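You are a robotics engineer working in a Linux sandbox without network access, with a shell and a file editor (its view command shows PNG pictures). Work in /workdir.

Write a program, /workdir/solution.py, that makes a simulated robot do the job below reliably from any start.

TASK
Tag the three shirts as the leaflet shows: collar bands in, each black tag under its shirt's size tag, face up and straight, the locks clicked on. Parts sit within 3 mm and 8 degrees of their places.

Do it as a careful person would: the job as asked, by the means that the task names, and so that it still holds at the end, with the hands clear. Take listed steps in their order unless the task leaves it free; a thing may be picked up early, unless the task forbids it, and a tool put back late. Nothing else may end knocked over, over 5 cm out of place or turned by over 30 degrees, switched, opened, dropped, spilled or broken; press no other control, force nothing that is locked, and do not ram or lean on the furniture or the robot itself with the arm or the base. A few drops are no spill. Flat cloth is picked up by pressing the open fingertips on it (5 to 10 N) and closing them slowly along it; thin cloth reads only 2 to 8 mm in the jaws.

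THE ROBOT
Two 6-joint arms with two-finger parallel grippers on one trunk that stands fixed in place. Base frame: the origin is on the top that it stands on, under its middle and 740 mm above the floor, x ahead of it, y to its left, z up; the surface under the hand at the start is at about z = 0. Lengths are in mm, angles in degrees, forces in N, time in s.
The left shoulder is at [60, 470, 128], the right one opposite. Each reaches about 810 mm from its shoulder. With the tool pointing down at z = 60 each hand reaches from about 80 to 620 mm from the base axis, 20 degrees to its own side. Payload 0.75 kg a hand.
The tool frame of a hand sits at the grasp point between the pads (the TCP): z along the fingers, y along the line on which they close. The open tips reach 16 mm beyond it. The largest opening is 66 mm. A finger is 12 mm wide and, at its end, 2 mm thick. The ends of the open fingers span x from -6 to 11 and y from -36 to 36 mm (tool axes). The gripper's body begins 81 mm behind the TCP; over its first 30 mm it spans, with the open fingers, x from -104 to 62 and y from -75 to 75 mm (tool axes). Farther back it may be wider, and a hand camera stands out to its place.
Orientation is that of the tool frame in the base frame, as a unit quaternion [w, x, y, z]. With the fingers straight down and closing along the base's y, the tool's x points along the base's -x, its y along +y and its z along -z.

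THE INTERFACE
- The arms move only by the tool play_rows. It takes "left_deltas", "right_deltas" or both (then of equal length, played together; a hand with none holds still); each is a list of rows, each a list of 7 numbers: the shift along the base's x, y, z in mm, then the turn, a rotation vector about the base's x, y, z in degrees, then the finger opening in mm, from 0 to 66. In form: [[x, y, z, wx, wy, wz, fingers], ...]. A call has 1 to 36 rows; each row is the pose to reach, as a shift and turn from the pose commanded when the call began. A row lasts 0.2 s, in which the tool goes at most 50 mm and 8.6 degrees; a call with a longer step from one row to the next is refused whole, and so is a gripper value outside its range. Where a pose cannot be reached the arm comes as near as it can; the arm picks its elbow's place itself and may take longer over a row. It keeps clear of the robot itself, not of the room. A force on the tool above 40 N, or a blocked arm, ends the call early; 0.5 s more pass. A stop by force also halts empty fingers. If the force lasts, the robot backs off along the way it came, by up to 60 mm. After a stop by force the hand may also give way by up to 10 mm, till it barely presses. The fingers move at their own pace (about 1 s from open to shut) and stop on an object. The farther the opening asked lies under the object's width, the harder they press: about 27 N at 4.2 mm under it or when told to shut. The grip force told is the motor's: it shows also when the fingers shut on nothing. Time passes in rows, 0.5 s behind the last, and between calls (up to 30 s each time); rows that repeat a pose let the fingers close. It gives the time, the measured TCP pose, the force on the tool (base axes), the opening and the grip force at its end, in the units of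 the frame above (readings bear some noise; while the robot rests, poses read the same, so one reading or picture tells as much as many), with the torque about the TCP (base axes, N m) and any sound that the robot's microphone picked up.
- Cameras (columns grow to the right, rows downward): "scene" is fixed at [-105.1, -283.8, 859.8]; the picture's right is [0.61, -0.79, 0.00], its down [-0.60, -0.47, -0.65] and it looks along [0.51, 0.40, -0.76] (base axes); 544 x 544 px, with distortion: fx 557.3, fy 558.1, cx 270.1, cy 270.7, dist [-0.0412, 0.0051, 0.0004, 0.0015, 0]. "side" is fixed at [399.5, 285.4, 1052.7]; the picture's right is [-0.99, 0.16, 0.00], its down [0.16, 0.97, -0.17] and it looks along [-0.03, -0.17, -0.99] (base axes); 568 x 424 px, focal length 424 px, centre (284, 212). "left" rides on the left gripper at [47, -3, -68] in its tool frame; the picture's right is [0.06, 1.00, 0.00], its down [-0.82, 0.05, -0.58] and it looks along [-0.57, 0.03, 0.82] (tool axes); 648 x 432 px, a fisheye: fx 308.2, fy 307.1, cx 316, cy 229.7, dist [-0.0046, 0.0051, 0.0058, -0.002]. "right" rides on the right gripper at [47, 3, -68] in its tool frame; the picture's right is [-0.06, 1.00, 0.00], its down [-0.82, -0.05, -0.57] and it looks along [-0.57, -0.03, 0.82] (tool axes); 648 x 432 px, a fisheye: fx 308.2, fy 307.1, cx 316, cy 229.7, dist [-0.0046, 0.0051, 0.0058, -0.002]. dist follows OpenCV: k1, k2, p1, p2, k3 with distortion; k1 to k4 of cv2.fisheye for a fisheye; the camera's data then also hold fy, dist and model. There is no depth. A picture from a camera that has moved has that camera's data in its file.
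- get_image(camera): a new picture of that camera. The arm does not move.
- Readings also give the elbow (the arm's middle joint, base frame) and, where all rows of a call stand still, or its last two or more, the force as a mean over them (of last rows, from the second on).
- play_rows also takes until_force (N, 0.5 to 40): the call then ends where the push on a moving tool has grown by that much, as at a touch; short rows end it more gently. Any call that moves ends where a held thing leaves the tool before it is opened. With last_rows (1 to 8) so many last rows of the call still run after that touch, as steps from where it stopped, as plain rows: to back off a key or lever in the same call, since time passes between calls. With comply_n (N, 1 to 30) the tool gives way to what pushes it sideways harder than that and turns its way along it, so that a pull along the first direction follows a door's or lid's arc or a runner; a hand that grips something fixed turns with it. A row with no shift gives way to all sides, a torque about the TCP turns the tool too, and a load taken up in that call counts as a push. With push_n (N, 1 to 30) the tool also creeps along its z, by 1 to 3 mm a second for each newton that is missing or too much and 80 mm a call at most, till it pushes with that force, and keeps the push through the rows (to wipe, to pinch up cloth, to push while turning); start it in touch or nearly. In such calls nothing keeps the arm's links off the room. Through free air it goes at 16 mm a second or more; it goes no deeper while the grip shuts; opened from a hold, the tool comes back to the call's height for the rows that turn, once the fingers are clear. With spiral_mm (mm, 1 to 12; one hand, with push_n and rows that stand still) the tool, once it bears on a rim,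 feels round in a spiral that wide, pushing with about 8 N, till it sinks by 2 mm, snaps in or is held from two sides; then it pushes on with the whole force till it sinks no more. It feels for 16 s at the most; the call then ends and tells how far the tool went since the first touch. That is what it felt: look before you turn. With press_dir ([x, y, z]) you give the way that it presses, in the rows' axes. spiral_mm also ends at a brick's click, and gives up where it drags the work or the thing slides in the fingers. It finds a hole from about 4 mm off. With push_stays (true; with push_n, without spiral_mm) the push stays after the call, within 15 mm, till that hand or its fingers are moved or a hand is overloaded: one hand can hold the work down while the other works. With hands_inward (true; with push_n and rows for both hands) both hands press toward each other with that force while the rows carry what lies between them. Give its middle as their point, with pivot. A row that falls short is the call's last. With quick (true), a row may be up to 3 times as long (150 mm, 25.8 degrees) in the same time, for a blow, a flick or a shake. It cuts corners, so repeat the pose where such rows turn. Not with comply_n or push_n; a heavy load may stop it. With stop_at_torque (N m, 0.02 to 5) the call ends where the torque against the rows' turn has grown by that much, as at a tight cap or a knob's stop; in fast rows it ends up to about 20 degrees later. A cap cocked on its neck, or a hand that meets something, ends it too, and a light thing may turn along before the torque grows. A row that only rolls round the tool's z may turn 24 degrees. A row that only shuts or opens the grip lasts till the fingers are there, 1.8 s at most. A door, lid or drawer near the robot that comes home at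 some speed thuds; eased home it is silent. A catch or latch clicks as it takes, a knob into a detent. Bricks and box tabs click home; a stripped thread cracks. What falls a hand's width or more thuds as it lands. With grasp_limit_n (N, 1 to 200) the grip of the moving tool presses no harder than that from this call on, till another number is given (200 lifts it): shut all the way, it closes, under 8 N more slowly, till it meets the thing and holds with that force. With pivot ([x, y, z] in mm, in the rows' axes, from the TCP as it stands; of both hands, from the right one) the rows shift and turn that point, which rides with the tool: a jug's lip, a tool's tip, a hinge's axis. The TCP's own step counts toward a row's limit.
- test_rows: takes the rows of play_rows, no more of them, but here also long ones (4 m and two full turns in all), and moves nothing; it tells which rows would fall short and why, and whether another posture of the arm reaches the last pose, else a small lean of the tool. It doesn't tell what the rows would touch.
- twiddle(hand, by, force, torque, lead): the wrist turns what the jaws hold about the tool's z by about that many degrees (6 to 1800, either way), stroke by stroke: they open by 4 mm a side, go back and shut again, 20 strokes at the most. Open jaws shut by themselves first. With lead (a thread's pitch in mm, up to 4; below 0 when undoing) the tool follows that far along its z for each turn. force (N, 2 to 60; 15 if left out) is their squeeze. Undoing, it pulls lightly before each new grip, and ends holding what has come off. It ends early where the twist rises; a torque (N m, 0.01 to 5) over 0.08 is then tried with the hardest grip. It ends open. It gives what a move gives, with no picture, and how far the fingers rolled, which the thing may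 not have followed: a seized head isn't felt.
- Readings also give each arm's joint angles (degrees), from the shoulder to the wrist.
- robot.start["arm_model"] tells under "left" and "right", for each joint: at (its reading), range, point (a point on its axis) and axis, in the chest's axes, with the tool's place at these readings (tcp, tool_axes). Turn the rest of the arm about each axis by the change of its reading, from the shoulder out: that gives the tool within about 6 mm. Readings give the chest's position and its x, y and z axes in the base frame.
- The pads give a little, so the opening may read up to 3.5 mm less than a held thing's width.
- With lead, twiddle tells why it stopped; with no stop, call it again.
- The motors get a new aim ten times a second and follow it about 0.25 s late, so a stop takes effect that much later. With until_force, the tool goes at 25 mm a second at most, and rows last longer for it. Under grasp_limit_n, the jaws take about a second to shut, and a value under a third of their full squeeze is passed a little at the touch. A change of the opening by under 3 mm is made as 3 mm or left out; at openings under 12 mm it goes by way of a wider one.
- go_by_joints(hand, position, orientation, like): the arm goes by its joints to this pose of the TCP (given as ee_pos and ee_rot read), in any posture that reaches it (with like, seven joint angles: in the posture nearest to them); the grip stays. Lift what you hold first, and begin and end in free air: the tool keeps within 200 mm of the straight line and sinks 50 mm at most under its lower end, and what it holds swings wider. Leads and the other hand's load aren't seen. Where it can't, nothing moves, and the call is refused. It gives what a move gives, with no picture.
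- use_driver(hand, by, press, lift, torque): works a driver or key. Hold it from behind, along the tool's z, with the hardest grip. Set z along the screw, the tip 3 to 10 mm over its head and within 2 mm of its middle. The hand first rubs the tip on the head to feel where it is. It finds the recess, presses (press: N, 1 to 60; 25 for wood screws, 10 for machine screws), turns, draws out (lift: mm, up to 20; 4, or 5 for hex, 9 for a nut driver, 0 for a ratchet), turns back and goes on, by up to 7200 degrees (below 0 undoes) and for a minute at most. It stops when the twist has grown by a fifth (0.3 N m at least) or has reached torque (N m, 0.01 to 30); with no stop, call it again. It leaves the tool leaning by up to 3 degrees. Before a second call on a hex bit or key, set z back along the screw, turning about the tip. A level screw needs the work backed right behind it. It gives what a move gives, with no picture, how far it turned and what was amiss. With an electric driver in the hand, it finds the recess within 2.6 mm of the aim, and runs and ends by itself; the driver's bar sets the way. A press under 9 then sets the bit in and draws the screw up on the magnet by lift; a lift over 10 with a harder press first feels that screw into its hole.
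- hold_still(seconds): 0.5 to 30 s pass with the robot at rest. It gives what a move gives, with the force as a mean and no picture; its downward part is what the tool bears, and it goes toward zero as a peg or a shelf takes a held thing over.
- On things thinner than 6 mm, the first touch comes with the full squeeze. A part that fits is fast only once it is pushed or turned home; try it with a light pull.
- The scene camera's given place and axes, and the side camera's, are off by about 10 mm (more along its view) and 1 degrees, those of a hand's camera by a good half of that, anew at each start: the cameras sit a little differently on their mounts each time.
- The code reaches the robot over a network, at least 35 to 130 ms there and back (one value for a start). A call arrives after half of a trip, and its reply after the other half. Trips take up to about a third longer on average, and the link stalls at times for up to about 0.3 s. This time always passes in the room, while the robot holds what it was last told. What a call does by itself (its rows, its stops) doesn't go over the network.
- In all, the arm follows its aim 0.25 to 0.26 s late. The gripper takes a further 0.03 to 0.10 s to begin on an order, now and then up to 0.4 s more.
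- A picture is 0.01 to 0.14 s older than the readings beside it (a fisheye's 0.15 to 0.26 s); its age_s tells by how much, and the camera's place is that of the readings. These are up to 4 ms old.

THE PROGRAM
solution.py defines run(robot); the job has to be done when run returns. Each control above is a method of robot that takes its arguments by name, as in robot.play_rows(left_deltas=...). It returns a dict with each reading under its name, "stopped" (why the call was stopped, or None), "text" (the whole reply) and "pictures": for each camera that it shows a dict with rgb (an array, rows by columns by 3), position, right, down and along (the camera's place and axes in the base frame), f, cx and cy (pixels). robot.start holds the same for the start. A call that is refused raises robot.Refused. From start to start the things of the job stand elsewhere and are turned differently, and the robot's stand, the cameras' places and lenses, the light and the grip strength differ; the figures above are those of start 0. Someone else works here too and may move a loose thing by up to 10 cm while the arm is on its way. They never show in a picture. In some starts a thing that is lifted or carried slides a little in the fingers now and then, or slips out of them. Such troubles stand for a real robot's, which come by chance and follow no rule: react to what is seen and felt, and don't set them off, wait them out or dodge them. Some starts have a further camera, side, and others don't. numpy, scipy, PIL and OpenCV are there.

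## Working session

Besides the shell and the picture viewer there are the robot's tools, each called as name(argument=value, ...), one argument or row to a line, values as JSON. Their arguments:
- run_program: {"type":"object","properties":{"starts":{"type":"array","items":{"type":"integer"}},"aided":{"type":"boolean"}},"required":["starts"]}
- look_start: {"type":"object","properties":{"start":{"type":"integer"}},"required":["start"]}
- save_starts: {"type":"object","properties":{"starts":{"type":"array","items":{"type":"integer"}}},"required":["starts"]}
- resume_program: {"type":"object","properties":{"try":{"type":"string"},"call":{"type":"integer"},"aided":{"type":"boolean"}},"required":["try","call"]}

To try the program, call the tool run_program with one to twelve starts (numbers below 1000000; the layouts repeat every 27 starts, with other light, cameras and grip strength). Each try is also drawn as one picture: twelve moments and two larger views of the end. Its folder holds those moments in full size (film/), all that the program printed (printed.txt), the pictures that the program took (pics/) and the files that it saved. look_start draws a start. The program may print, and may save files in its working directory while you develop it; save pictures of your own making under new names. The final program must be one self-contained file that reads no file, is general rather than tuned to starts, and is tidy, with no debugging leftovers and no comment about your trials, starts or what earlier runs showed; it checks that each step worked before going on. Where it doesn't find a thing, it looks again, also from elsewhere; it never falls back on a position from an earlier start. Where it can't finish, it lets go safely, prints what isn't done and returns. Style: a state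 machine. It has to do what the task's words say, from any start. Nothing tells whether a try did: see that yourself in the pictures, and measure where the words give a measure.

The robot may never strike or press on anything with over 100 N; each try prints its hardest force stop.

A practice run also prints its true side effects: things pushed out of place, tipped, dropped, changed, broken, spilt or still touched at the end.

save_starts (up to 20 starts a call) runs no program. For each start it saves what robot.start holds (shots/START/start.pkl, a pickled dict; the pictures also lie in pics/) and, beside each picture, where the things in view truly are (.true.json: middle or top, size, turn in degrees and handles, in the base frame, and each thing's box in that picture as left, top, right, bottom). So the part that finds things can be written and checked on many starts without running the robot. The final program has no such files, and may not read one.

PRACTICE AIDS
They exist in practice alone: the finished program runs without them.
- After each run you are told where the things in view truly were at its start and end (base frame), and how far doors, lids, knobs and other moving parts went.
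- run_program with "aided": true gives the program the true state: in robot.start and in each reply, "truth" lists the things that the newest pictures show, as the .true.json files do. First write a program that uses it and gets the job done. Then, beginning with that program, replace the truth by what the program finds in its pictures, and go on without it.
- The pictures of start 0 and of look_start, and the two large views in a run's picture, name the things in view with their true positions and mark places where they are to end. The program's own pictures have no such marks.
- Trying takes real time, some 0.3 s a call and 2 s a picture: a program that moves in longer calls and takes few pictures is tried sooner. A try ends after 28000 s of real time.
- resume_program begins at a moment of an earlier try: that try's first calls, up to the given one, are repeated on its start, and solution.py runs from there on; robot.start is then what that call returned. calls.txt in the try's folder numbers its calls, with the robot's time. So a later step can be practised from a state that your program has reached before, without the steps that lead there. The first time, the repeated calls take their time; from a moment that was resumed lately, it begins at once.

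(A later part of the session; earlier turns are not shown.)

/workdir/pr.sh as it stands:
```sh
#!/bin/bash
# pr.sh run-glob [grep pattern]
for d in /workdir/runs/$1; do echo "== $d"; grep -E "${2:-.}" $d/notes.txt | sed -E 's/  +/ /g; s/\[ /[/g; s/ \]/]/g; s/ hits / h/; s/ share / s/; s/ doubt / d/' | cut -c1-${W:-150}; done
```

run_program(
  starts=[21,22,3,24],
  aided=true,
)

```text
start 21: the program ran to its end; ended at 785 s after 393 calls; force stops 0; side effects: none; picture: runs/039_start21/film.png
truly, at the start (base frame, mm): shirt board middle [267.0, 41.0, 20.0], turned -83.0 degrees; collar band middle [229.0, 470.0, 10.0], turned -77.0 degrees; black hang tag middle [499.0, 350.0, 14.0], turned -90.0 degrees; size six tag middle [501.0, 104.0, 14.0], turned -90.0 degrees; collar band middle [309.0, 450.0, 10.0], turned -86.0 degrees; black hang tag middle [499.0, 186.0, 14.0], turned -90.0 degrees; size four tag middle [503.0, -60.0, 14.0], turned -90.0 degrees; collar band middle [479.0, 474.0, 10.0], turned -88.0 degrees; black hang tag middle [499.0, 22.0, 14.0], turned -90.0 degrees; size eight tag middle [499.0, 268.0, 14.0], turned -90.0 degrees; tag lock middle [520.0, -140.0, 12.0], turned 90.0 degrees; tag lock middle [484.0, -182.0, 12.0], turned 90.0 degrees; tag lock middle [520.0, -224.0, 12.0], turned 90.0 degrees; tag rack middle [502.0, 70.0, 7.0], turned -90.0 degrees; tagging leaflet middle [673.0, -14.0, 133.0], turned -88.0 degrees; eyelet middle [370.0, -425.0, 8.0], turned 90.0 degrees
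truly, at the end (base frame, mm): shirt board middle [267.0, 41.0, 20.0], turned -83.0 degrees; collar band middle [324.0, 262.0, 32.0], turned -84.0 degrees; black hang tag middle [240.0, 253.0, 25.0], turned -83.0 degrees; size six tag middle [247.0, 253.0, 25.0], turned -83.0 degrees; collar band middle [375.0, -159.0, 32.0], turned -84.0 degrees; black hang tag middle [266.0, 42.0, 25.0], turned -84.0 degrees; size four tag middle [274.0, 44.0, 25.0], turned -84.0 degrees; collar band middle [349.0, 50.0, 32.0], turned -83.0 degrees; black hang tag middle [291.0, -171.0, 25.0], turned -84.0 degrees; size eight tag middle [295.0, -169.0, 25.0], turned -83.0 degrees; tag lock middle [520.0, -140.0, 12.0], turned 90.0 degrees; tag lock middle [484.0, -182.0, 12.0], turned 90.0 degrees; tag lock middle [520.0, -224.0, 12.0], turned 90.0 degrees; thumb nut middle [310.0, -425.0, 7.0], turned 90.0 degrees; thumb nut middle [250.0, -425.0, 7.0], turned 90.0 degrees; eyelet middle [370.0, -425.0, 8.0], turned 90.0 degrees
Setback: the left arm was stopped: HARNESS: the held thing left the tool
Setback: the left arm was stopped: HARNESS: the held thing left the tool
Setback: the left arm was stopped: HARNESS: the held thing left the tool
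Setback: the right arm was stopped: HARNESS: the held thing left the tool
Setback: the left arm was stopped: HARNESS: the held thing left the tool
Setback: the left arm was stopped: HARNESS: the held thing left the tool
Setback: the right arm was stopped: HARNESS: the held thing left the tool
Shirt 6 is tagged.
Shirt 4 is tagged.
Shirt 8 is tagged.

start 22: the program ran to its end; ended at 849 s after 408 calls; force stops 0; side effects: none; picture: runs/039_start22/film.png
truly, at the start (base frame, mm): shirt board middle [277.0, 75.0, 20.0], turned -91.0 degrees; collar band middle [219.0, 474.0, 10.0], turned -84.0 degrees; black hang tag middle [479.0, 322.0, 14.0], turned -87.0 degrees; size six tag middle [496.0, 77.0, 14.0], turned -87.0 degrees; collar band middle [329.0, 479.0, 10.0], turned -90.0 degrees; black hang tag middle [489.0, 159.0, 14.0], turned -87.0 degrees; size four tag middle [508.0, -87.0, 14.0], turned -87.0 degrees; collar band middle [509.0, 430.0, 10.0], turned -119.0 degrees; black hang tag middle [499.0, -5.0, 14.0], turned -87.0 degrees; size eight tag middle [484.0, 241.0, 14.0], turned -87.0 degrees; tag lock middle [530.0, -165.0, 12.0], turned 93.0 degrees; tag lock middle [496.0, -209.0, 12.0], turned 93.0 degrees; tag lock middle [535.0, -249.0, 12.0], turned 93.0 degrees; tag rack middle [499.0, 43.0, 7.0], turned -87.0 degrees; thumb nut middle [310.0, -425.0, 7.0], turned 90.0 degrees; eyelet middle [370.0, -425.0, 8.0], turned 90.0 degrees
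truly, at the end (base frame, mm): shirt board middle [276.0, 75.0, 20.0], turned -91.0 degrees; collar band middle [359.0, 74.0, 32.0], turned -91.0 degrees; black hang tag middle [279.0, 288.0, 25.0], turned -90.0 degrees; size six tag middle [284.0, 289.0, 25.0], turned -91.0 degrees; collar band middle [362.0, 288.0, 32.0], turned -91.0 degrees; black hang tag middle [275.0, 76.0, 25.0], turned -91.0 degrees; size four tag middle [283.0, 75.0, 25.0], turned -91.0 degrees; collar band middle [357.0, -138.0, 32.0], turned -94.0 degrees; black hang tag middle [274.0, -138.0, 25.0], turned -91.0 degrees; size eight tag middle [278.0, -138.0, 25.0], turned -91.0 degrees; tag lock middle [529.0, -165.0, 12.0], turned 93.0 degrees; tag lock middle [496.0, -209.0, 12.0], turned 93.0 degrees; tag lock middle [535.0, -249.0, 12.0], turned 93.0 degrees; thumb nut middle [310.0, -425.0, 7.0], turned 90.0 degrees; thumb nut middle [250.0, -425.0, 7.0], turned 90.0 degrees; eyelet middle [370.0, -425.0, 8.0], turned 90.0 degrees
Setback: the left arm was stopped: HARNESS: the held thing left the tool
Setback: the left arm was stopped: HARNESS: the held thing left the tool
Setback: the left arm was stopped: HARNESS: the held thing left the tool
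Setback: the left arm was stopped: HARNESS: the held thing left the tool
Setback: the left arm was stopped: HARNESS: the held thing left the tool
Setback: the right arm was stopped: HARNESS: the held thing left the tool
Shirt 6 is tagged.
Shirt 4 is tagged.
Shirt 8 is tagged.

start 3: the program ran to its end; ended at 1333 s after 626 calls; force stops 0; side effects: none; picture: runs/039_start3/film.png
truly, at the start (base frame, mm): shirt board middle [260.0, 43.0, 20.0], turned -86.0 degrees; collar band middle [198.0, 498.0, 10.0], turned -107.0 degrees; black hang tag middle [521.0, 291.0, 14.0], turned -94.0 degrees; size six tag middle [505.0, 46.0, 14.0], turned -94.0 degrees; collar band middle [286.0, 439.0, 10.0], turned -87.0 degrees; black hang tag middle [509.0, 128.0, 14.0], turned -94.0 degrees; size four tag middle [495.0, -118.0, 14.0], turned -94.0 degrees; collar band middle [407.0, 500.0, 10.0], turned -88.0 degrees; black hang tag middle [497.0, -36.0, 14.0], turned -94.0 degrees; size eight tag middle [515.0, 210.0, 14.0], turned -94.0 degrees; tag lock middle [506.0, -199.0, 12.0], turned 86.0 degrees; tag lock middle [467.0, -238.0, 12.0], turned 86.0 degrees; tag lock middle [500.0, -283.0, 12.0], turned 86.0 degrees; tag rack middle [504.0, 12.0, 7.0], turned -94.0 degrees; thumb nut middle [310.0, -425.0, 7.0], turned 90.0 degrees; eyelet middle [370.0, -425.0, 8.0], turned 90.0 degrees
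truly, at the end (base frame, mm): shirt board middle [260.0, 43.0, 20.0], turned -86.0 degrees; collar band middle [326.0, 261.0, 32.0], turned -86.0 degrees; black hang tag middle [483.0, 339.0, 0.0], turned -98.0 degrees; size six tag middle [529.0, 44.0, 14.0], turned -98.0 degrees; collar band middle [359.0, -162.0, 32.0], turned -85.0 degrees; black hang tag middle [539.0, 125.0, 14.0], turned -98.0 degrees; size four tag middle [508.0, -119.0, 14.0], turned -98.0 degrees; collar band middle [343.0, 49.0, 32.0], turned -86.0 degrees; black hang tag middle [277.0, -168.0, 25.0], turned -86.0 degrees; size eight tag middle [549.0, 206.0, 14.0], turned -98.0 degrees; tag lock middle [513.0, -201.0, 12.0], turned 82.0 degrees; tag lock middle [472.0, -237.0, 12.0], turned 82.0 degrees; tag lock middle [501.0, -284.0, 12.0], turned 82.0 degrees; thumb nut middle [310.0, -425.0, 7.0], turned 90.0 degrees; thumb nut middle [250.0, -425.0, 7.0], turned 90.0 degrees; eyelet middle [370.0, -425.0, 8.0], turned 90.0 degrees
Setback: the right arm was stopped: HARNESS: the held thing left the tool
Setback: the right arm was stopped: HARNESS: the held thing left the tool
Setback: the right arm was stopped: HARNESS: the held thing left the tool
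Setback: the left arm was stopped: HARNESS: the held thing left the tool
Setback: the black tag is not where it was
Not done on shirt 6: black tag, size 6 tag
Not done on shirt 4: black tag, size 4 tag
Not done on shirt 8: size 8 tag

start 24: the program ran to its end; ended at 629 s after 329 calls; force stops 0; side effects: none; picture: runs/039_start24/film.png
truly, at the start (base frame, mm): shirt board middle [295.0, 24.0, 20.0], turned -92.0 degrees; collar band middle [212.0, 451.0, 10.0], turned -61.0 degrees; black hang tag middle [504.0, 341.0, 14.0], turned -92.0 degrees; size six tag middle [499.0, 95.0, 14.0], turned -92.0 degrees; collar band middle [311.0, 503.0, 10.0], turned -91.0 degrees; black hang tag middle [500.0, 177.0, 14.0], turned -92.0 degrees; size four tag middle [497.0, -69.0, 14.0], turned -92.0 degrees; collar band middle [406.0, 461.0, 10.0], turned -96.0 degrees; black hang tag middle [495.0, 13.0, 14.0], turned -92.0 degrees; size eight tag middle [502.0, 259.0, 14.0], turned -92.0 degrees; tag lock middle [511.0, -149.0, 12.0], turned 88.0 degrees; tag lock middle [474.0, -190.0, 12.0], turned 88.0 degrees; tag lock middle [509.0, -233.0, 12.0], turned 88.0 degrees; tag rack middle [499.0, 61.0, 7.0], turned -92.0 degrees; tagging leaflet middle [676.0, 87.0, 133.0], turned -92.0 degrees; thumb nut middle [310.0, -425.0, 7.0], turned 90.0 degrees
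truly, at the end (base frame, mm): shirt board middle [295.0, 24.0, 20.0], turned -92.0 degrees; collar band middle [371.0, -192.0, 32.0], turned -92.0 degrees; black hang tag middle [302.0, 236.0, 25.0], turned -92.0 degrees; size six tag middle [307.0, 236.0, 25.0], turned -92.0 degrees; collar band middle [385.0, 233.0, 32.0], turned -92.0 degrees; black hang tag middle [294.0, 23.0, 25.0], turned -92.0 degrees; size four tag middle [302.0, 23.0, 25.0], turned -92.0 degrees; collar band middle [377.0, 20.0, 32.0], turned -92.0 degrees; black hang tag middle [288.0, -190.0, 25.0], turned -92.0 degrees; size eight tag middle [291.0, -189.0, 25.0], turned -92.0 degrees; tag lock middle [511.0, -149.0, 12.0], turned 88.0 degrees; tag lock middle [474.0, -190.0, 12.0], turned 88.0 degrees; tag lock middle [509.0, -233.0, 12.0], turned 88.0 degrees; thumb nut middle [310.0, -425.0, 7.0], turned 90.0 degrees; thumb nut middle [250.0, -425.0, 7.0], turned 90.0 degrees; eyelet middle [370.0, -425.0, 8.0], turned 90.0 degrees
Setback: the left arm was stopped: HARNESS: the held thing left the tool
Setback: the right arm was stopped: HARNESS: the held thing left the tool
Setback: the right arm was stopped: HARNESS: the held thing left the tool
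Setback: the right arm was stopped: HARNESS: the held thing left the tool
Setback: the right arm was stopped: HARNESS: the held thing left the tool
Shirt 6 is tagged.
Shirt 4 is tagged.
Shirt 8 is tagged.
```

```bash
cd /workdir && W=150 ./pr.sh '039_start3' 'found|drag|PRINT|gap .*tag|choose .*tag' | head -48; W=130 ./pr.sh '039_start2[12]' 'found|drag|sit' | head -40
```

```text
== /workdir/runs/039_start3
c129 v53 choose black tag right grip [-37. 0. -6. -0. -26. 0.] turn -0 -> 8 [0. 0. 3. -0.] final True
c137 v55 gap 54.7 black tag 0.0
c140 v56 PRINT Setback: the right arm was stopped: HARNESS: the held thing left the tool
c150 v60 found black tag h76 s0.93 d0.54/0.77 [450.4 -69.9 8.6 0.7 13.4 1.7]
c150 v60 choose black tag right grip [-37. 0. -6. -0. -16. 0.] turn -0 -> 8 [0. 0. 3. -0.] final True
c156 v62 gap 54.7 black tag 0.0
c159 v63 PRINT Setback: the right arm was stopped: HARNESS: the held thing left the tool
c165 v65 found black tag h80 s0.98 d0.66/1.06 [313.3 -157. 40.3 5.5 -10.4 -1.2]
c165 v65 choose black tag right grip [-37. 0. -6. -0. -16. 0.] turn -0 -> 8 [0. 0. 3. -0.] final True
c172 v67 gap 54.7 black tag 0.1
c177 v69 PRINT Setback: the right arm was stopped: HARNESS: the held thing left the tool
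c184 v71 found black tag h73 s0.89 d0.38/1.19 [318.1 -159.6 25.4 5.2 -0.5 -0.1]
c186 v73 choose black tag left grip [-37. 0. -6. -0. -16. 0.] turn -0 -> 6 [0. 0. 3. -0.] final True
c193 v75 gap 54.7 black tag 0.0
c196 v76 PRINT Setback: the left arm was stopped: HARNESS: the held thing left the tool
c210 v82 found black tag h74 s0.90 d0.54/0.62 [415.3 250.3 6.6 0.9 27.9 0.5]
c210 v82 choose black tag left grip [-37. 0. -6. -0. -16. 0.] turn -0 -> 6 [0. 0. 3. -0.] final True
c212 v83 PRINT Setback: the black tag is not where it was
c214 v85 found black tag h51 s0.80 d0.85/1.39 [467.8 332.9 6.8 -3.9 -1.7 2.6]
c214 v85 choose black tag left grip [-49. 0. -6. -0. -2. 0.] turn -0 -> 6 [0. 0. 3. -0.] final True
c218 v87 drag black tag [468.3 336.9 4.3 -3.8 -1.9 6.8] 0 13 [520.3 352.9 4.3 -3.8 -1.9 6.8]
c229 v90 found black tag h54 s0.89 d1.54/2.12 [477.9 336.4 3.2 -3.9 -1.5 -1.4]
c229 v90 drag black tag [477.9 336.4 3.2 -3.9 -1.5 -1.4] 0 11 [521.9 352.4 3.2 -3.9 -1.5 -1.4]
c242 v93 found black tag h62 s1.00 d1.32/1.73 [482.7 338.4 2.2 -4.4 -0.6 -0.4]
c242 v93 drag black tag [482.7 338.4 2.2 -4.4 -0.6 -0.4] 0 9 [518.7 342.4 2.2 -4.4 -0.6 -0.4]
c253 v96 found black tag h56 s0.85 d1.44/2.09 [487.2 338.2 3. -4.9 -0.5 8.4]
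c253 v96 drag black tag [487.2 338.2 3. -4.9 -0.5 8.4] 0 8 [519.2 350.2 3. -4.9 -0.5 8.4]
c264 v99 found black tag h73 s0.99 d0.53/1.50 [494.1 338.9 2.3 -5.7 -0.7 -0.5]
c264 v99 drag black tag [494.1 338.9 2.3 -5.7 -0.7 -0.5] 0 8 [518.1 350.9 2.3 -5.7 -0.7 -0.5]
c275 v102 found black tag h66 s0.87 d0.74/2.89 [496. 343. 2.8 -5.7 -1.2 7.1]
c275 v102 drag black tag [496. 343. 2.8 -5.7 -1.2 7.1] 0 6 [520. 343. 2.8 -5.7 -1.2 7.1]
c286 v105 found black tag h77 s0.94 d0.45/1.80 [499.1 344.2 2.3 -6.3 -0.7 -0.5]
c286 v105 drag black tag [499.1 344.2 2.3 -6.3 -0.7 -0.5] 0 5 [519.1 344.2 2.3 -6.3 -0.7 -0.5]
c298 v108 found black tag h75 s0.91 d0.51/2.28 [499.4 343.9 2.3 -6.2 -0.8 -0.1]
c298 v108 drag black tag [499.4 343.9 2.3 -6.2 -0.8 -0.1] 0 5 [519.4 343.9 2.3 -6.2 -0.8 -0.1]
c309 v111 found black tag h76 s0.93 d0.45/1.74 [503.4 343. 2.2 -6.1 -0.6 -1.2]
c309 v111 drag black tag [503.4 343. 2.2 -6.1 -0.6 -1.2] 0 4 [519.4 343. 2.2 -6.1 -0.6 -1.2]
c320 v114 found black tag h76 s0.93 d0.45/1.77 [506.3 342. 2.4 -6.4 -0.8 -0.9]
c320 v114 drag black tag [506.3 342. 2.4 -6.4 -0.8 -0.9] 0 10 [534.3 350. 2.4 -6.4 -0.8 -0.9]
c331 v117 found black tag h77 s0.94 d0.43/1.67 [507.2 347.2 2.6 -6.4 -0.7 -1.]
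c331 v117 drag black tag [507.2 347.2 2.6 -6.4 -0.7 -1.] 0 3 [519.2 351.2 2.6 -6.4 -0.7 -1.]
c342 v120 found black tag h77 s0.94 d0.43/1.69 [509.4 347. 2.5 -6.6 -0.6 -0.7]
c342 v120 drag black tag [509.4 347. 2.5 -6.6 -0.6 -0.7] 0 3 [521.4 351. 2.5 -6.6 -0.6 -0.7]
c353 v123 found black tag h77 s0.94 d0.44/1.72 [511. 347.3 2.2 -6.7 -0.7 -1.]
c353 v123 drag black tag [511. 347.3 2.2 -6.7 -0.7 -1.] 0 2 [519. 347.3 2.2 -6.7 -0.7 -1.]
c364 v126 found black tag h77 s0.94 d0.45/1.64 [511.6 347.2 2.2 -6.7 -0.8 -1.2]
c364 v126 drag black tag [511.6 347.2 2.2 -6.7 -0.8 -1.2] 0 2 [519.6 347.2 2.2 -6.7 -0.8 -1.2]
== /workdir/runs/039_start21
c145 v61 found black tag h74 s0.90 d0.40/1.43 [280.4 257.2 25.2 6.8 0. 0.2]
c162 v68 found black tag h55 s0.95 d2.07/1.13 [538.4 185.8 16.3 -0.1 -0.9 -0.2]
c177 v73 found black tag h82 s1.00 d0.69/1.46 [304.3 41.6 40. 6.6 -9.9 -1.4]
c203 v81 found black tag h73 s0.89 d0.39/1.16 [307.6 45.6 24.8 5.2 -0.7 0.1]
c241 v95 found size 8 tag h102 s0.96 d0.48/0.93 [534.1 266.8 16.5 -0.5 -0.2 0.1]
c300 v113 found size 6 tag h106 s1.00 d0.37/1.51 [272.1 255.3 26. 5.7 -0.3 1.]
c300 v113 drag size 6 tag [272.1 255.2 26. 5.7 -0.3 1.1] 0 24 [176.1 251.2 26. 5.7 -0.3 1.1]
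c311 v116 found size 6 tag h106 s1.00 d0.81/1.47 [213.6 254.9 26.9 6. -2.8 0.2]
c311 v116 drag size 6 tag [213.5 254.9 26.9 6.1 -2.7 0.2] 0 9 [177.5 246.9 26.9 6.1 -2.7 0.2]
c322 v119 found size 6 tag h106 s1.00 d0.85/1.30 [210.6 253.9 26.9 5.7 -2.3 0.1]
c322 v119 drag size 6 tag [210.6 253.9 26.9 5.7 -2.2 0.] 0 9 [174.6 249.9 26.9 5.7 -2.2 0.]
c333 v122 found size 6 tag h106 s1.00 d0.87/1.33 [207.9 253.2 26.8 5.3 -2.9 -0.1]
c333 v122 drag size 6 tag [207.9 253.2 26.8 5.3 -2.9 -0.1] 0 8 [175.9 245.2 26.8 5.3 -2.9 -0.1]
c345 v125 found size 6 tag h106 s1.00 d0.88/1.07 [188.7 248.7 25.8 5.2 -3.1 -0.2]
c389 v141 found size 4 tag h68 s0.87 d0.81/2.77 [306.8 45.8 25.5 6.4 6.9 -2.4]
== /workdir/runs/039_start22
c144 v58 found black tag h75 s0.91 d0.65/1.67 [315.4 284.9 39.5 -0.4 -11.1 -0.7]
c163 v64 found black tag h78 s0.95 d0.75/1.43 [316.8 285.2 39.8 -0. -10.5 -0.4]
c176 v68 found black tag h74 s0.90 d0.41/1.30 [319.2 284.7 24.8 0.3 -0.5 0.4]
c193 v75 found black tag h80 s0.98 d0.56/1.63 [315.8 68.9 39.2 -0.6 -9.9 0.1]
c302 v108 found size 6 tag h103 s1.00 d0.53/0.94 [342. 253.8 42. 0.7 -13.4 -4.8]
c306 v110 drag size 6 tag [340.5 255.9 38.8 0.5 -12.3 -5.7] 0 32 [212.5 235.9 38.8 0.5 -12.3 -5.7]
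c317 v113 found size 6 tag h105 s0.99 d0.56/1.26 [339.4 254.9 40.9 1.3 -12.4 -4.6]
c356 v126 found size 4 tag h105 s0.99 d0.41/1.38 [305.2 70. 26.4 -0.3 0.2 0.5]
c356 v126 drag size 4 tag [304.5 70.2 26.5 -0.2 0.3 0.4] 0 24 [208.5 70.2 26.5 -0.2 0.3 0.4]
c369 v129 found size 4 tag h105 s0.99 d0.47/1.91 [237.7 72.4 26.4 -0.1 -3.6 1.1]
c369 v129 drag size 4 tag [237.6 72.6 26.4 -0. -3.6 1.1] 0 7 [209.6 72.6 26.4 -0. -3.6 1.1]
c382 v132 found size 4 tag h106 s1.00 d0.76/1.67 [212.5 74.5 24.4 0.8 -2.3 0.2]
```

```bash
cd /workdir && ls && wc -l src/*.py && cat mk.sh && cat src/f_job.py
```

```text
__pycache__
ba1.pkl
ba1.py
ba2.pkl
ba2.py
ba3.pkl
ba3.py
ba4.py
ba5.py
ba6.py
cam.py
devlog.py
e.py
e1.py
e10.py
e11.py
e12.py
e13.py
e14.py
e2.py
e3.py
e4.py
e5.py
e6.py
e7.py
e8.py
e9.py
ed.py
edge.py
elib.py
f1.pkl
f2.pkl
falls.py
fing.pkl
fing.py
fnd.py
fr.py
judge.py
kcal.py
kin.py
lib0.py
lo.py
mk.sh
mont.py
off.py
pics
plan.py
pr.sh
runs
salvage.py
sheet.py
shots
skip.py
slips.py
sol_022.py
solution.py
src
src_ctx2
src_ctx3
src_ctx5
st.py
start0
stiff.py
t.py
tagba.py
tr.py
v
  110 src/a_base.py
  256 src/b_arm.py
  418 src/c_view.py
   54 src/d_calib.py
  205 src/e_parts.py
  554 src/f_job.py
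 1597 total
#!/bin/bash
# mk.sh [script]  -> development build
cd /workdir; cat src/*.py $1 devlog.py > solution.py; python3 -m py_compile solution.py


# ---------------------------------------------------------------- the job

PARK = {"left": place(300, 400, 170, 0, 5), "right": place(300, -290, 170, 0, 5)}
LOOKOUTS = {"right": [place(300, -250, 190, 20, 5), place(230, -110, 160, 0, 5), place(270, 20, 130, -15, 20),
                      place(400, -20, 130, 10, 28), place(420, -170, 110, 0, 25)],
            "left": [place(240, 60, 130, -15, 20), place(230, 240, 160, 0, 0), place(400, 130, 130, 0, 28), place(400, 330, 130, 0, 25),
                     place(430, 480, 160, 0, 15), place(290, 480, 170, 20, 0), place(230, 500, 170, 0, -22)]}
LOCK_ON_TIP = 9.0  # how far above its seat a lock rests on the pin's tip
MOST_SETBACKS, MOST_STATES = 12, 120  # since a part was last put in place


class Job:
    """The state machine: each state is a method that returns the next state."""

    def __init__(self, robot):
        self.robot = robot
        self.hands = {side: Hand(robot, side) for side in LOOKOUTS}
        self.filter = OffsetFilter(self.hands.values())
        self.shirts, self.parts, self.rack = {}, [], []
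        self.hand = self.hands["right"]
        self.part = self.shirt = self.leg = self.held = self.lost = self.origin = None
        self.setbacks = self.states = self.surveys = 0

    def run(self):
        state = self.prepare
        while state:
            self.states += 1
            if self.setbacks > MOST_SETBACKS or self.states > MOST_STATES:
                state = self.leave
            try:
                state = state()
            except (Setback, self.robot.Refused) as setback:
                print("Setback:", setback)
                self.setbacks += 1
                state = None if state == self.leave else self.recover
        self.report()

    def report(self):
        for size in SHIRTS:
            if size not in self.shirts:
                print(f"Not done: shirt {size} was not found.")
            elif self.shirts[size].needs():
                print(f"Not done on shirt {size}:", ", ".join(kind.name for kind in self.shirts[size].needs()))
            else:
                print(f"Shirt {size} is tagged.")

    def use(self, hand):
        """Makes this the hand at work, with the other one out of its way."""
        for other in self.hands.values():
            if other is not hand and abs(other.pose[1, 3]) < abs(PARK[other.side][1, 3]) - 20:
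                self.hand = other
                other.travel(PARK[other.side])
        self.hand = hand
        return hand

    def hand_for(self, pose):
        """The hand at work if it gets to this pose, else the one on that side."""
        return self.use(self.hand if self.hand.leeway(pose) > 2 else self.hands["left" if pose[1, 3] > 0 else "right"])

    def others(self, part):
        """The kinds and poses of all other parts, loose or in place."""
        return ([(other.kind, other.pose) for other in self.parts if other is not part]
                + [(kind, shirt.pose @ kind.seat) for shirt in self.shirts.values() for kind in shirt.wears])

    def relief(self, part):
        """The surroundings of this part."""
        return Relief(self.rack + [carry(shirt.pose, block) for shirt in self.shirts.values() for block in shirt.blocks]
                      + [carry(pose, hull) for kind, pose in self.others(part) for hull in kind.hulls])

    # ---- seeing

    def see_shirt(self, shirt, view):
        """Finds the shirt near where it was; what lies on it is left out of the picture."""
        for kind, pose in self.others(self.part):
            if apart(pose, shirt.pose) < 160:
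                view.hide_part(kind, pose, 9)
        fit = view.search(shirt.shape, shirt.pose, (1, 1, 1.5, 4, 4, 2.5), 3)
        if not fit.has(35, 0.85):
            wider = view.search(shirt.shape, shirt.pose, (2, 2, 3, 8, 8, 5), 15, range(-6, 7, 3))
            fit = wider if wider.share > fit.share + 0.05 else fit
        note("shirt", shirt.size, fit, shirt.pose)
        if not fit.has(35, 0.72):
            raise Setback(f"shirt {shirt.size} is not where it was")
        shirt.pose = self.filter.learn(self.hand, view, shirt.size, fit)

    def see_part(self, span):
        """Finds the part within so many mm of where it was."""
        part, kind, view = self.part, self.part.kind, self.hand.look()
        fit = view.search(kind.shape, part.pose, kind.loose, span, (-6, 0, 6) if span > 5 and kind is not LOCKS else (0,))
        note("part", kind.name, fit, part.pose)
        if not (fit.has(20, 0.6) and view.shows(kind.shape, fit.pose)):
            raise Setback(f"the {kind.name} is not where it was")
        part.seen(view, fit)

    def see_held(self, shape=None):
        """Measures how the part sits in the fingers; returns the picture with the part masked."""
        hand, kind = self.hand, self.part.kind
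        view, shape = hand.look(), shape or kind.held_shape
        fit = view.fit(shape, hand.pose @ self.held, kind.slide)
        if fit.share < 0.8:
            slid = view.best(shape, hand.pose @ kind.slides @ self.held, kind.slide)
            fit = slid if slid.share > fit.share + 0.15 and slid.hits > fit.hits else fit
        note("held", kind.name, fit, hand.pose @ self.held)
        if not fit.has(*kind.held_plainly):
            raise Setback(f"the {kind.name} is not in the fingers as it should be")
        self.held = inverse(hand.pose) @ fit.pose
        view.hide_part(kind, fit.pose)
        return view

    def spot_shirts(self, picture, *hidden):
        """Notes the shirts that this picture shows well, anywhere in it; hidden: kinds and poses of parts that cover them."""
        view, found = self.hand.view(picture), []
        for kind, pose in hidden:
            view.hide_part(kind, pose, 9)
        for guess in view.sweep(SHIRTS[4], SHIRT_TOP, range(-20, 21, 4), 6, 2.5):
            if apart(guess, view.pose) < 260 and all(apart(guess, pose) > 100 for pose in found):
                guess = view.fit(SHIRTS[4], guess, (3, 3, 3, 8, 8, 8), 9).pose
                size = view.hue(carry(guess, oval(STICKER, 12, 12, 16, BORDER)[0]))
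                if size in SHIRTS:
                    shirt = self.shirts.get(size) or Shirt(size)
                    for kind in shirt.wears:
                        view.hide_part(kind, guess @ kind.seat, 9)
                    fit = view.fit(shirt.shape, guess, (3, 3, 3, 8, 8, 8), 6)
                    note("spot shirt", size, fit, np.eye(4))
                    if fit.has(70, 0.85):
                        found.append(fit.pose)
                        shirt.pose = self.filter.learn(self.hand, view, size, fit)
                        self.shirts[size] = shirt

    def spot_parts(self, views):
        """Notes the missing parts that these pictures show lying as they were laid out, the plainest first."""
        for kind in self.missing():
            sightings = [(view, view.fit(kind.shape, guess, (1, 1, kind.loose[2], 5, 5, 2), 4))
                         for view in views for guess in view.sweep(kind.shape, kind.rest, kind.yaws, 16)
                         if apart(guess, view.pose) < 300 and not any(shirt.bears(guess) for shirt in self.shirts.values())]
            for view, fit in sorted(sightings, key=lambda sighting: -sighting[1].hits * sighting[1].share / sighting[1].doubt ** 0.1):
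                if (kind in self.missing() and fit.has(*kind.plainly) and view.shows(kind.shape, fit.pose)
                        and all(apart(fit.pose, part.pose) > min(kind.width, part.kind.width) for part in self.parts)):
                    note("spot", kind.name, fit, np.eye(4))
                    part = Part(kind, fit.pose)
                    part.seen(view, fit)
                    part.pose = at_height(levelled(fit.pose), kind.rest)
                    self.parts.append(part)
                    self.rack += [carry(part.pose, block) for block in kind.stands]

    def find(self, part, picture):
        """Whether this picture shows the part, wherever and however it lies; if so, notes its pose and the shirts' anew."""
        kind, view, middle, fits = part.kind, self.hand.view(picture), place(part.kind.middle), []
        guesses = (part.print.sightings(view) if part.print
                   else [pose for height in kind.heights for pose in view.sweep(kind.shape, height, kind.yaws, 5)])
        for guess in guesses:
            fit = view.best(kind.shape, guess @ middle @ kind.tilts @ inverse(middle), kind.askew)
            if (fit.has(kind.plainly[0], 0.7 if part.print else 0.85) and view.shows(kind.shape, fit.pose)
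                    and tilt_of(fit.pose) < 50 and -8 < fit.pose[2, 3] < 80 and apart(fit.pose, view.pose) < 220
                    and (not part.print or part.print.likeness(view, fit.pose) > 0.5)
                    and all(apart(fit.pose, pose) > (7 if part.print else 20) for other, pose in self.others(part) if other is kind)):
                fits.append(fit)
        if not fits:
            return False
        fit = max(fits, key=lambda fit: fit.hits * fit.share)
        self.spot_shirts(picture, (kind, fit.pose))
        part.pose, part.astray = self.hand.pose @ inverse(view.hand) @ fit.pose, True
        note("found", kind.name, fit, np.eye(4))
        for shirt in self.shirts.values():
            shirt.disturbed |= shirt.bears(part.middle)
        return True

    # ---- planning

    def missing(self):
        """The kinds of which fewer parts have been seen than are still needed."""
        needed = collections.Counter(kind for step in STEPS for kind in step.values())
        needed.subtract(kind for kind, _ in self.others(None))
        return list(+needed)

    def legs(self, part, pose, relief, shirt, spot, final):
        """The ways in which one hand can take the part from this pose to this spot on the shirt, deep and easy grips first."""
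        kind = part.kind
        lifts = [(relief.lift(kind, pose @ grip), grip) for grip in kind.grips]
        for most, leeway, hand, (lift, grip) in itertools.product((1.5, part.slack), (14, 6, 0), self.hands.values(), lifts):
            ends = [spot @ place(yaw=yaw) for yaw in kind.turns if lift <= most and abs(wrap(yaw + yaw_of(grip))) < 70]
            end = next((end for end in ends if hand.reaches(shirt.pose @ end @ grip, 14)), None)
            for yaw in kind.turns if end is not None else ():
                start = pose @ place(yaw=yaw) @ grip
                if abs(yaw_of(start)) < 80 and hand.reaches(start, leeway):
                    yield Leg(hand, grip, place(yaw=yaw), shirt, end, final)

    def stopovers(self, kind):
        """The spots on the shirts where such a part can be put down for a while, those between the arms first."""
        return sorted(((host, spot) for host in self.shirts.values() for spot in kind.stopovers),
                      key=lambda stop: abs((stop[0].pose @ stop[1])[1, 3]))

    def route(self, part, shirt):
        """The legs that bring the part to its seat on this shirt, by a stopover if no hand reaches both."""
        kind, relief = part.kind, self.relief(part)
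        direct = next(self.legs(part, part.pose, relief, shirt, kind.seat, True), None)
        if direct:
            return [direct]
        for host, spot in self.stopovers(kind)[:4]:
            last = next(self.legs(part, host.pose @ spot, relief, shirt, kind.seat, True), None)
            first = last and next(self.legs(part, part.pose, relief, host, spot, False), None)
            if first:
                return [first, last]
        return None

    # ---- moving

    def holds(self):
        return self.held is not None and self.part.kind.gaps[0] < self.hand.gap < self.part.kind.gaps[1]

    def hanging(self):
        """How far the held part reaches below the fingertips."""
        pose = self.hand.pose
        return max(0.0, pose[2, 3] - carry(pose @ self.held, np.vstack(self.part.kind.hulls))[:, 2].min())

    def over(self, rise, back=0.0):
        """The hand's pose that puts the held part so far above its spot."""
        return self.leg.shirt.pose @ place(-back, 0, rise) @ self.leg.spot @ inverse(self.held)

    def divert(self):
        """Sends the held part to the first stopover within reach."""
        leg = self.leg
        for leg.shirt, leg.spot in self.stopovers(self.part.kind):
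            leg.final = False
            if self.hand.leeway(self.over(15)) > 0:
                return

    def let_go(self):
        hand, kind = self.hand, self.part.kind
        self.part.pose, self.part.astray = hand.pose @ self.held, True
        hand.grip(kind.opening)
        self.held = None
        hand.move(shifted(hand.pose, z=kind.headroom + 15), 5)
        hand.grip(OPEN)

    def wipe(self, way, back):
        """Slides the tag through these poses, with two fingertips pressed on its face so far behind its middle."""
        tag, touches = self.part, [place(self.part.kind.middle - back, 0, 0, 0, lean) for lean in (10, 20, 0, 30, 40, -10)]
        choices = ((hand, touch) for leeway, hand, touch in itertools.product((8, 0), self.hands.values(), touches)
                   if all(hand.reaches(pose @ touch, leeway) for pose in (tag.pose, way[-1])))
        hand, touch = next(choices, (None, None))
        if hand is None:
            raise Setback(f"the {tag.kind.name} is out of reach")
        self.use(hand).travel(hand.within_reach(shifted(tag.pose @ touch, z=35)))
        before = tag.pose
        self.see_part(6)
        hand.grip(26.0)
        hand.settle(shifted(tag.pose @ touch, z=6), 1.5)
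        hand.lower(7)
        touch = inverse(before) @ hand.pose
        hand.follow([hand.joints] * 2 + [hand.solve(pose @ touch) for pose in way], touching=True, push=10)
        tag.pose = hand.pose @ inverse(touch)
        hand.release()

    # ---- the states

    def prepare(self):
        """Looks around with both hands, calibrates them by what they saw, and notes all shirts and parts."""
        for hand in self.hands.values():
            hand.anchor(50)
        pictures = {}
        for side, lookouts in LOOKOUTS.items():
            hand = self.use(self.hands[side])
            hand.move(at_height(lookouts[0], 240))
            pictures[hand] = []
            for pose in lookouts:
                hand.move(pose)
                pictures[hand].append(hand.picture())
            fit = find_fingers(hand, pictures[hand])
            note("fingers", side, fit, np.eye(4))
            if fit.has(60, 0.7):
                hand.mount = inverse(fit.pose) @ hand.mount
            for picture in pictures[hand]:
                self.spot_shirts(picture)
        self.spot_parts([hand.view(picture) for hand in pictures for picture in pictures[hand]])
        return self.choose

    def survey(self):
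        """Looks around again, from other places than before, until all that is still needed has been seen."""
        self.surveys += 1
        ahead, aside = ((0, 0), (30, 60), (-30, -60), (50, -30), (-50, 30))[self.surveys % 5]
        for side, lookouts in LOOKOUTS.items():
            for pose in lookouts:
                hand = self.use(self.hands[side])
                hand.travel(hand.within_reach(shifted(pose, ahead, aside)))
                picture = hand.picture()
                self.spot_shirts(picture)
                if self.lost and self.lost.kind in self.missing() and self.find(self.lost, picture):
                    self.part = self.lost
                    self.parts.append(self.part)
                    return self.seek
                self.spot_parts([hand.view(picture)])
                if len(self.shirts) == len(SHIRTS) and not self.missing():
                    return self.choose
        return self.choose

    def choose(self):
        """Picks the next carry of the first step that is not yet done on all shirts."""
        self.part = self.leg = None
        if len(self.shirts) < len(SHIRTS):
            raise Setback("not all shirts are in sight")
        for self.shirt in self.shirts.values():
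            if self.shirt.disturbed and all(apart(part.middle, self.shirt.pose @ place(-37)) > 75 for part in self.parts):
                return self.review
        for step in STEPS:
            waiting = [shirt for shirt in self.shirts.values() if step[shirt.size] not in shirt.wears]
            if not waiting:
                continue
            routes, costs = {}, np.full((len(self.parts), len(waiting)), 1e6)
            for (i, part), (j, shirt) in itertools.product(enumerate(self.parts), enumerate(waiting)):
                route = part.kind is step[shirt.size] and self.route(part, shirt)
                if route:
                    routes[i, j], costs[i, j] = route, 1000 * len(route) + apart(part.pose, shirt.pose) ** 2 / 1000
            for i, part in enumerate(self.parts):
                if part.astray and isinstance(part.kind, Tag) and part.kind in step.values() and costs[i].min() == 1e6:
                    self.part, self.origin = part, part.middle
                    return self.drag
            pairs = [pair for pair in zip(*linear_sum_assignment(costs)) if pair in routes]
            if not pairs:
                self.parts = [part for part in self.parts if part.kind not in step.values()]
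                raise Setback(f"no {step[waiting[0].size].name} is in sight and in reach")
            pair = max(pairs, key=lambda pair: (self.parts[pair[0]].astray, len(routes[pair])))
            self.part, self.leg = self.parts[pair[0]], routes[pair][0]
            self.origin = self.part.middle
            note("choose", self.part.kind.name, self.leg)
            return self.pick
        return self.leave

    def pick(self):
        part, kind, grip = self.part, self.part.kind, self.leg.turned @ self.leg.grip
        hand, above = self.use(self.leg.hand), place(z=kind.headroom - grip[2, 3])
        hand.grip(OPEN)
        hand.travel(hand.within_reach(shifted(part.pose @ above @ grip, z=45)))
        self.see_part(15)
        if not hand.reaches(part.pose @ grip, -1):
            return self.choose
        hand.move(part.pose @ above @ grip, 15)
        self.see_part(3)
        lift = self.relief(part).lift(kind, part.pose @ grip)
        if lift > part.slack + 1:
            return self.choose
        hand.grip(kind.opening)
        hand.settle(part.pose @ place(z=lift) @ grip, 1.0, 5)
        if lift > 1.5:
            part.slack = 2.5
            hand.lower(2.5)
        self.held, hand.heard = inverse(hand.pose) @ part.pose @ self.leg.turned, ""
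        hand.grip(0.0, kind.squeeze)
        note("gap", hand.gap, kind.name, round(lift, 1))
        if not self.holds():
            raise Setback(f"the fingers missed the {kind.name}")
        hand.move(hand.within_reach(at_height(hand.pose, CRUISE + self.hanging())), 8)
        self.see_held()
        return self.bring

    def bring(self):
        hand, leg, kind = self.hand, self.leg, self.part.kind
        if hand.leeway(self.over(15)) < 0:
            self.divert()
        self.shirt, back = leg.shirt, (leg.spot @ inverse(self.held))[0, 3] + 40
        hand.travel(hand.within_reach(self.over(42, back)), self.hanging())
        self.see_shirt(self.shirt, self.see_held())
        if not leg.final:
            return self.set_down
        return {BANDS: self.insert, LOCKS: self.cap}.get(kind, self.thread)

    def set_down(self):
        """Puts the part down at a stopover."""
        self.hand.travel(self.over(14), self.hanging())
        self.hand.settle(self.over(9), 1.5)
        self.hand.move(self.over(self.part.kind.drop), 2)
        self.let_go()
        self.part.pose = self.leg.shirt.pose @ self.leg.spot
        return self.choose

    def insert(self):
        """Lowers the band into the collar."""
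        hand = self.hand
        hand.move(hand.within_reach(self.over(40)))
        hand.move(self.over(15), 8)
        self.see_shirt(self.shirt, self.see_held())
        hand.settle(self.over(13), 1.0)
        hand.move(self.over(5), 1.5)
        self.see_shirt(self.shirt, self.see_held(SEATED_BAND))
        hand.move(self.over(-0.5), 1.5)
        self.let_go()
        return self.check

    def thread(self):
        """Lowers the tag's hole over the pin, and lets go once the tag is seen below the pin's tip."""
        hand, tip = self.hand, PIN_HEIGHT - self.leg.spot[2, 3]
        for _ in range(4):
            hand.move(self.over(tip + 6), 8)
            self.see_shirt(self.shirt, self.see_held())
            hand.settle(self.over(tip + 3), 1.0)
            hand.move(self.over(tip - 4), 1.5)
            self.see_shirt(self.shirt, self.see_held())
            hole = inverse(self.shirt.pose) @ hand.pose @ self.held
            note("hole", hole)
            if hole[2, 3] < PIN_HEIGHT - 1.5:
                hand.move(self.over(tip - 6), 1.5)
                self.let_go()
                return self.check
        raise Setback(f"the {self.part.kind.name} does not go onto the pin")

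    def cap(self):
        """Sets the lock over the pin, and presses as hard as the fingers' hold on it allows."""
        hand = self.hand

        def rise():
            return (hand.pose - self.over(0))[2, 3]

        for _ in range(3):
            hand.move(self.over(LOCK_ON_TIP + 7), 8)
            self.see_shirt(self.shirt, self.see_held())
            hand.settle(self.over(LOCK_ON_TIP + 3, -1), 0.7)
            hand.lower(rise() - 4)
            note("cap", (hand.pose - self.over(0))[:3, 3], hand.force)
            if hand.bear_down(self.over(0, -1), (3, 4, 5), lambda: rise() < LOCK_ON_TIP - 1.7):
                hand.move(self.over(1.5, -1), 1.5, touching=True)
                hand.bear_down(self.over(0, -1), range(12, 33, 5), lambda: "snap" in hand.heard or rise() < -3)
                self.part.clicked = "snap" in hand.heard
                self.let_go()
                return self.check
        raise Setback("the lock does not go over the pin")

    def press(self):
        """Presses on the lock's top with the edge of the shut fingertips until it clicks."""
        hand = self.hand
        tips = self.shirt.pose @ LOCKS.seat @ place(lean=16) @ place(5.5)
        hand.grip(0.0)
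        hand.move(shifted(tips, z=14), 12)
        hand.settle(shifted(tips, z=5), 0.7)
        hand.lower(5)
        self.part.clicked = hand.bear_down(hand.pose, (10, 16, 21, 25, 28, 31, 20, 12), lambda: "snap" in hand.heard)
        hand.release()
        if not self.part.clicked:
            raise Setback("the lock did not click")
        return self.check

    def check(self):
        """Looks, with the hand clear, whether the part sits as it should."""
        shirt, part, kind = self.shirt, self.part, self.part.kind
        lookout = shirt.pose @ place(-30, 0, 60, 0, 15)
        hand = self.hand_for(lookout)
        hand.travel(hand.within_reach(lookout))
        picture = hand.picture()
        view = hand.view(picture)
        view.hide_part(kind, shirt.pose @ kind.seat, 9)
        view.hide_part(kind, part.pose, 9)
        self.see_shirt(shirt, view)
        seat, view = shirt.pose @ kind.seat, hand.view(picture)
        if LOCKS in shirt.wears:
            view.hide_part(LOCKS, shirt.pose @ LOCKS.seat)
        guess = seat @ place(yaw=yaw_of(part.pose) - yaw_of(seat))
        fit = view.search(kind.seated_shape, guess, kind.seated, 0 if kind is LOCKS else 5)
        note("check", kind.name, fit, seat)
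        if not (part.clicked or fit.has(*kind.plainly)):
            raise Setback(f"the {kind.name} is not on shirt {shirt.size}")
        part.pose = fit.pose
        if not (part.clicked or kind.sits(inverse(seat) @ fit.pose)):
            print(f"The {kind.name} does not yet sit right on shirt {shirt.size}.")
            self.setbacks += 1
            return self.straighten if isinstance(kind, Tag) and shirt.has_caught(part) else self.choose
        if kind is LOCKS and not part.clicked:
            return self.press
        self.parts.remove(part)
        shirt.wears[kind], shirt.disturbed = part, kind is LOCKS
        self.setbacks = self.states = 0
        return self.choose

    def review(self):
        """Has the uppermost tag of a shirt checked again, which may have been turned since it was put on."""
        shirt, shirt.disturbed = self.shirt, False
        for kind in (SIZE_TAGS[shirt.size], BLACK_TAGS):
            if kind in shirt.wears:
                self.part = shirt.wears.pop(kind)
                self.parts.append(self.part)
                return self.check
        return self.choose

    def straighten(self):
        """Turns a tag that hangs askew on its pin."""
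        seat = self.shirt.pose @ self.part.kind.seat
        askew = wrap(yaw_of(self.part.pose) - yaw_of(seat))
        pose = self.part.pose
        self.wipe([pose @ place(yaw=-yaw) for yaw in np.linspace(0, askew, 2 + round(abs(askew) / 3))], 20)
        return self.check

    def drag(self):
        """Slides a tag that lies too flat to be gripped toward an edge."""
        tag, relief = self.part, self.relief(self.part)
        askew = wrap(yaw_of(tag.pose) - yaw_of(self.shirt.pose), 180)
        turns = [tag.middle @ place(yaw=-yaw) @ place(-tag.kind.middle) for yaw in np.linspace(0, askew, 2 + round(abs(askew) / 3))]
        for count, pose in enumerate(turns):
            way = relief.way_to_edge(tag.kind, pose)
            if way:
                note("drag", tag.kind.name, tag.pose, count, len(way), way[-1])
                self.wipe((turns[:count + 1] + way)[:19], 0)
                return self.seek
        raise Setback(f"the {tag.kind.name} can neither be gripped nor slid")

    def seek(self):
        """Looks for the part from above: where it was lost, around there, and back along the way it came."""
        part = self.part
        spots = part.middle[:3, 3] + lattice((0, 70, -70, 140), (0, 70, -70, 140, -140)) + 12 * (self.setbacks % 3 - 1)
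        spots = sorted(spots, key=lambda spot: 2 * apart(place(*spot), part.middle) + apart(place(*spot), self.origin))
        for x, y, _ in spots[:10]:
            lookout = place(np.clip(x - 20, 190, 460), y, 105, 0, np.interp(x, (150, 250, 350, 500), (-25, -5, -5, 10)))
            hand = self.hand_for(lookout)
            if hand.reaches(hand.within_reach(lookout), -2):
                hand.travel(hand.within_reach(lookout))
                if self.find(part, hand.picture()):
                    self.shirt = next((shirt for shirt in self.shirts.values() if shirt.has_caught(part)), None)
                    return self.check if self.shirt else self.choose
        self.lost = part
        self.parts.remove(part)
        raise Setback(f"the {part.kind.name} is lost")

    def recover(self):
        """Gets the hand clear after a setback; carries on with a part that it still holds, else looks for it."""
        hand, part = self.hand, self.part
        if part and part.kind is LOCKS and "snap" in hand.heard and self.held is not None:
            part.clicked = True
        if self.holds() and not part.clicked:
            hand.withdraw()
            self.spot_shirts(hand.picture(), (part.kind, hand.pose @ self.held))
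            if self.setbacks % 3:
                return self.bring
            self.divert()
            return self.set_down
        if self.held is not None:
            part.pose, self.held = hand.pose @ self.held, None
        hand.release()
        if part and part.clicked:
            self.spot_shirts(hand.picture())
            return self.check
        return self.seek if part in self.parts else self.survey

    def leave(self):
        """Puts down what is still held, and takes both hands out of the way."""
        if self.holds() and not self.part.clicked:
            self.hand.withdraw()
            self.divert()
            self.set_down()
        for hand in self.hands.values():
            hand.release()
            hand.travel(PARK[hand.side])


def run(robot):
    Job(robot).run()
```

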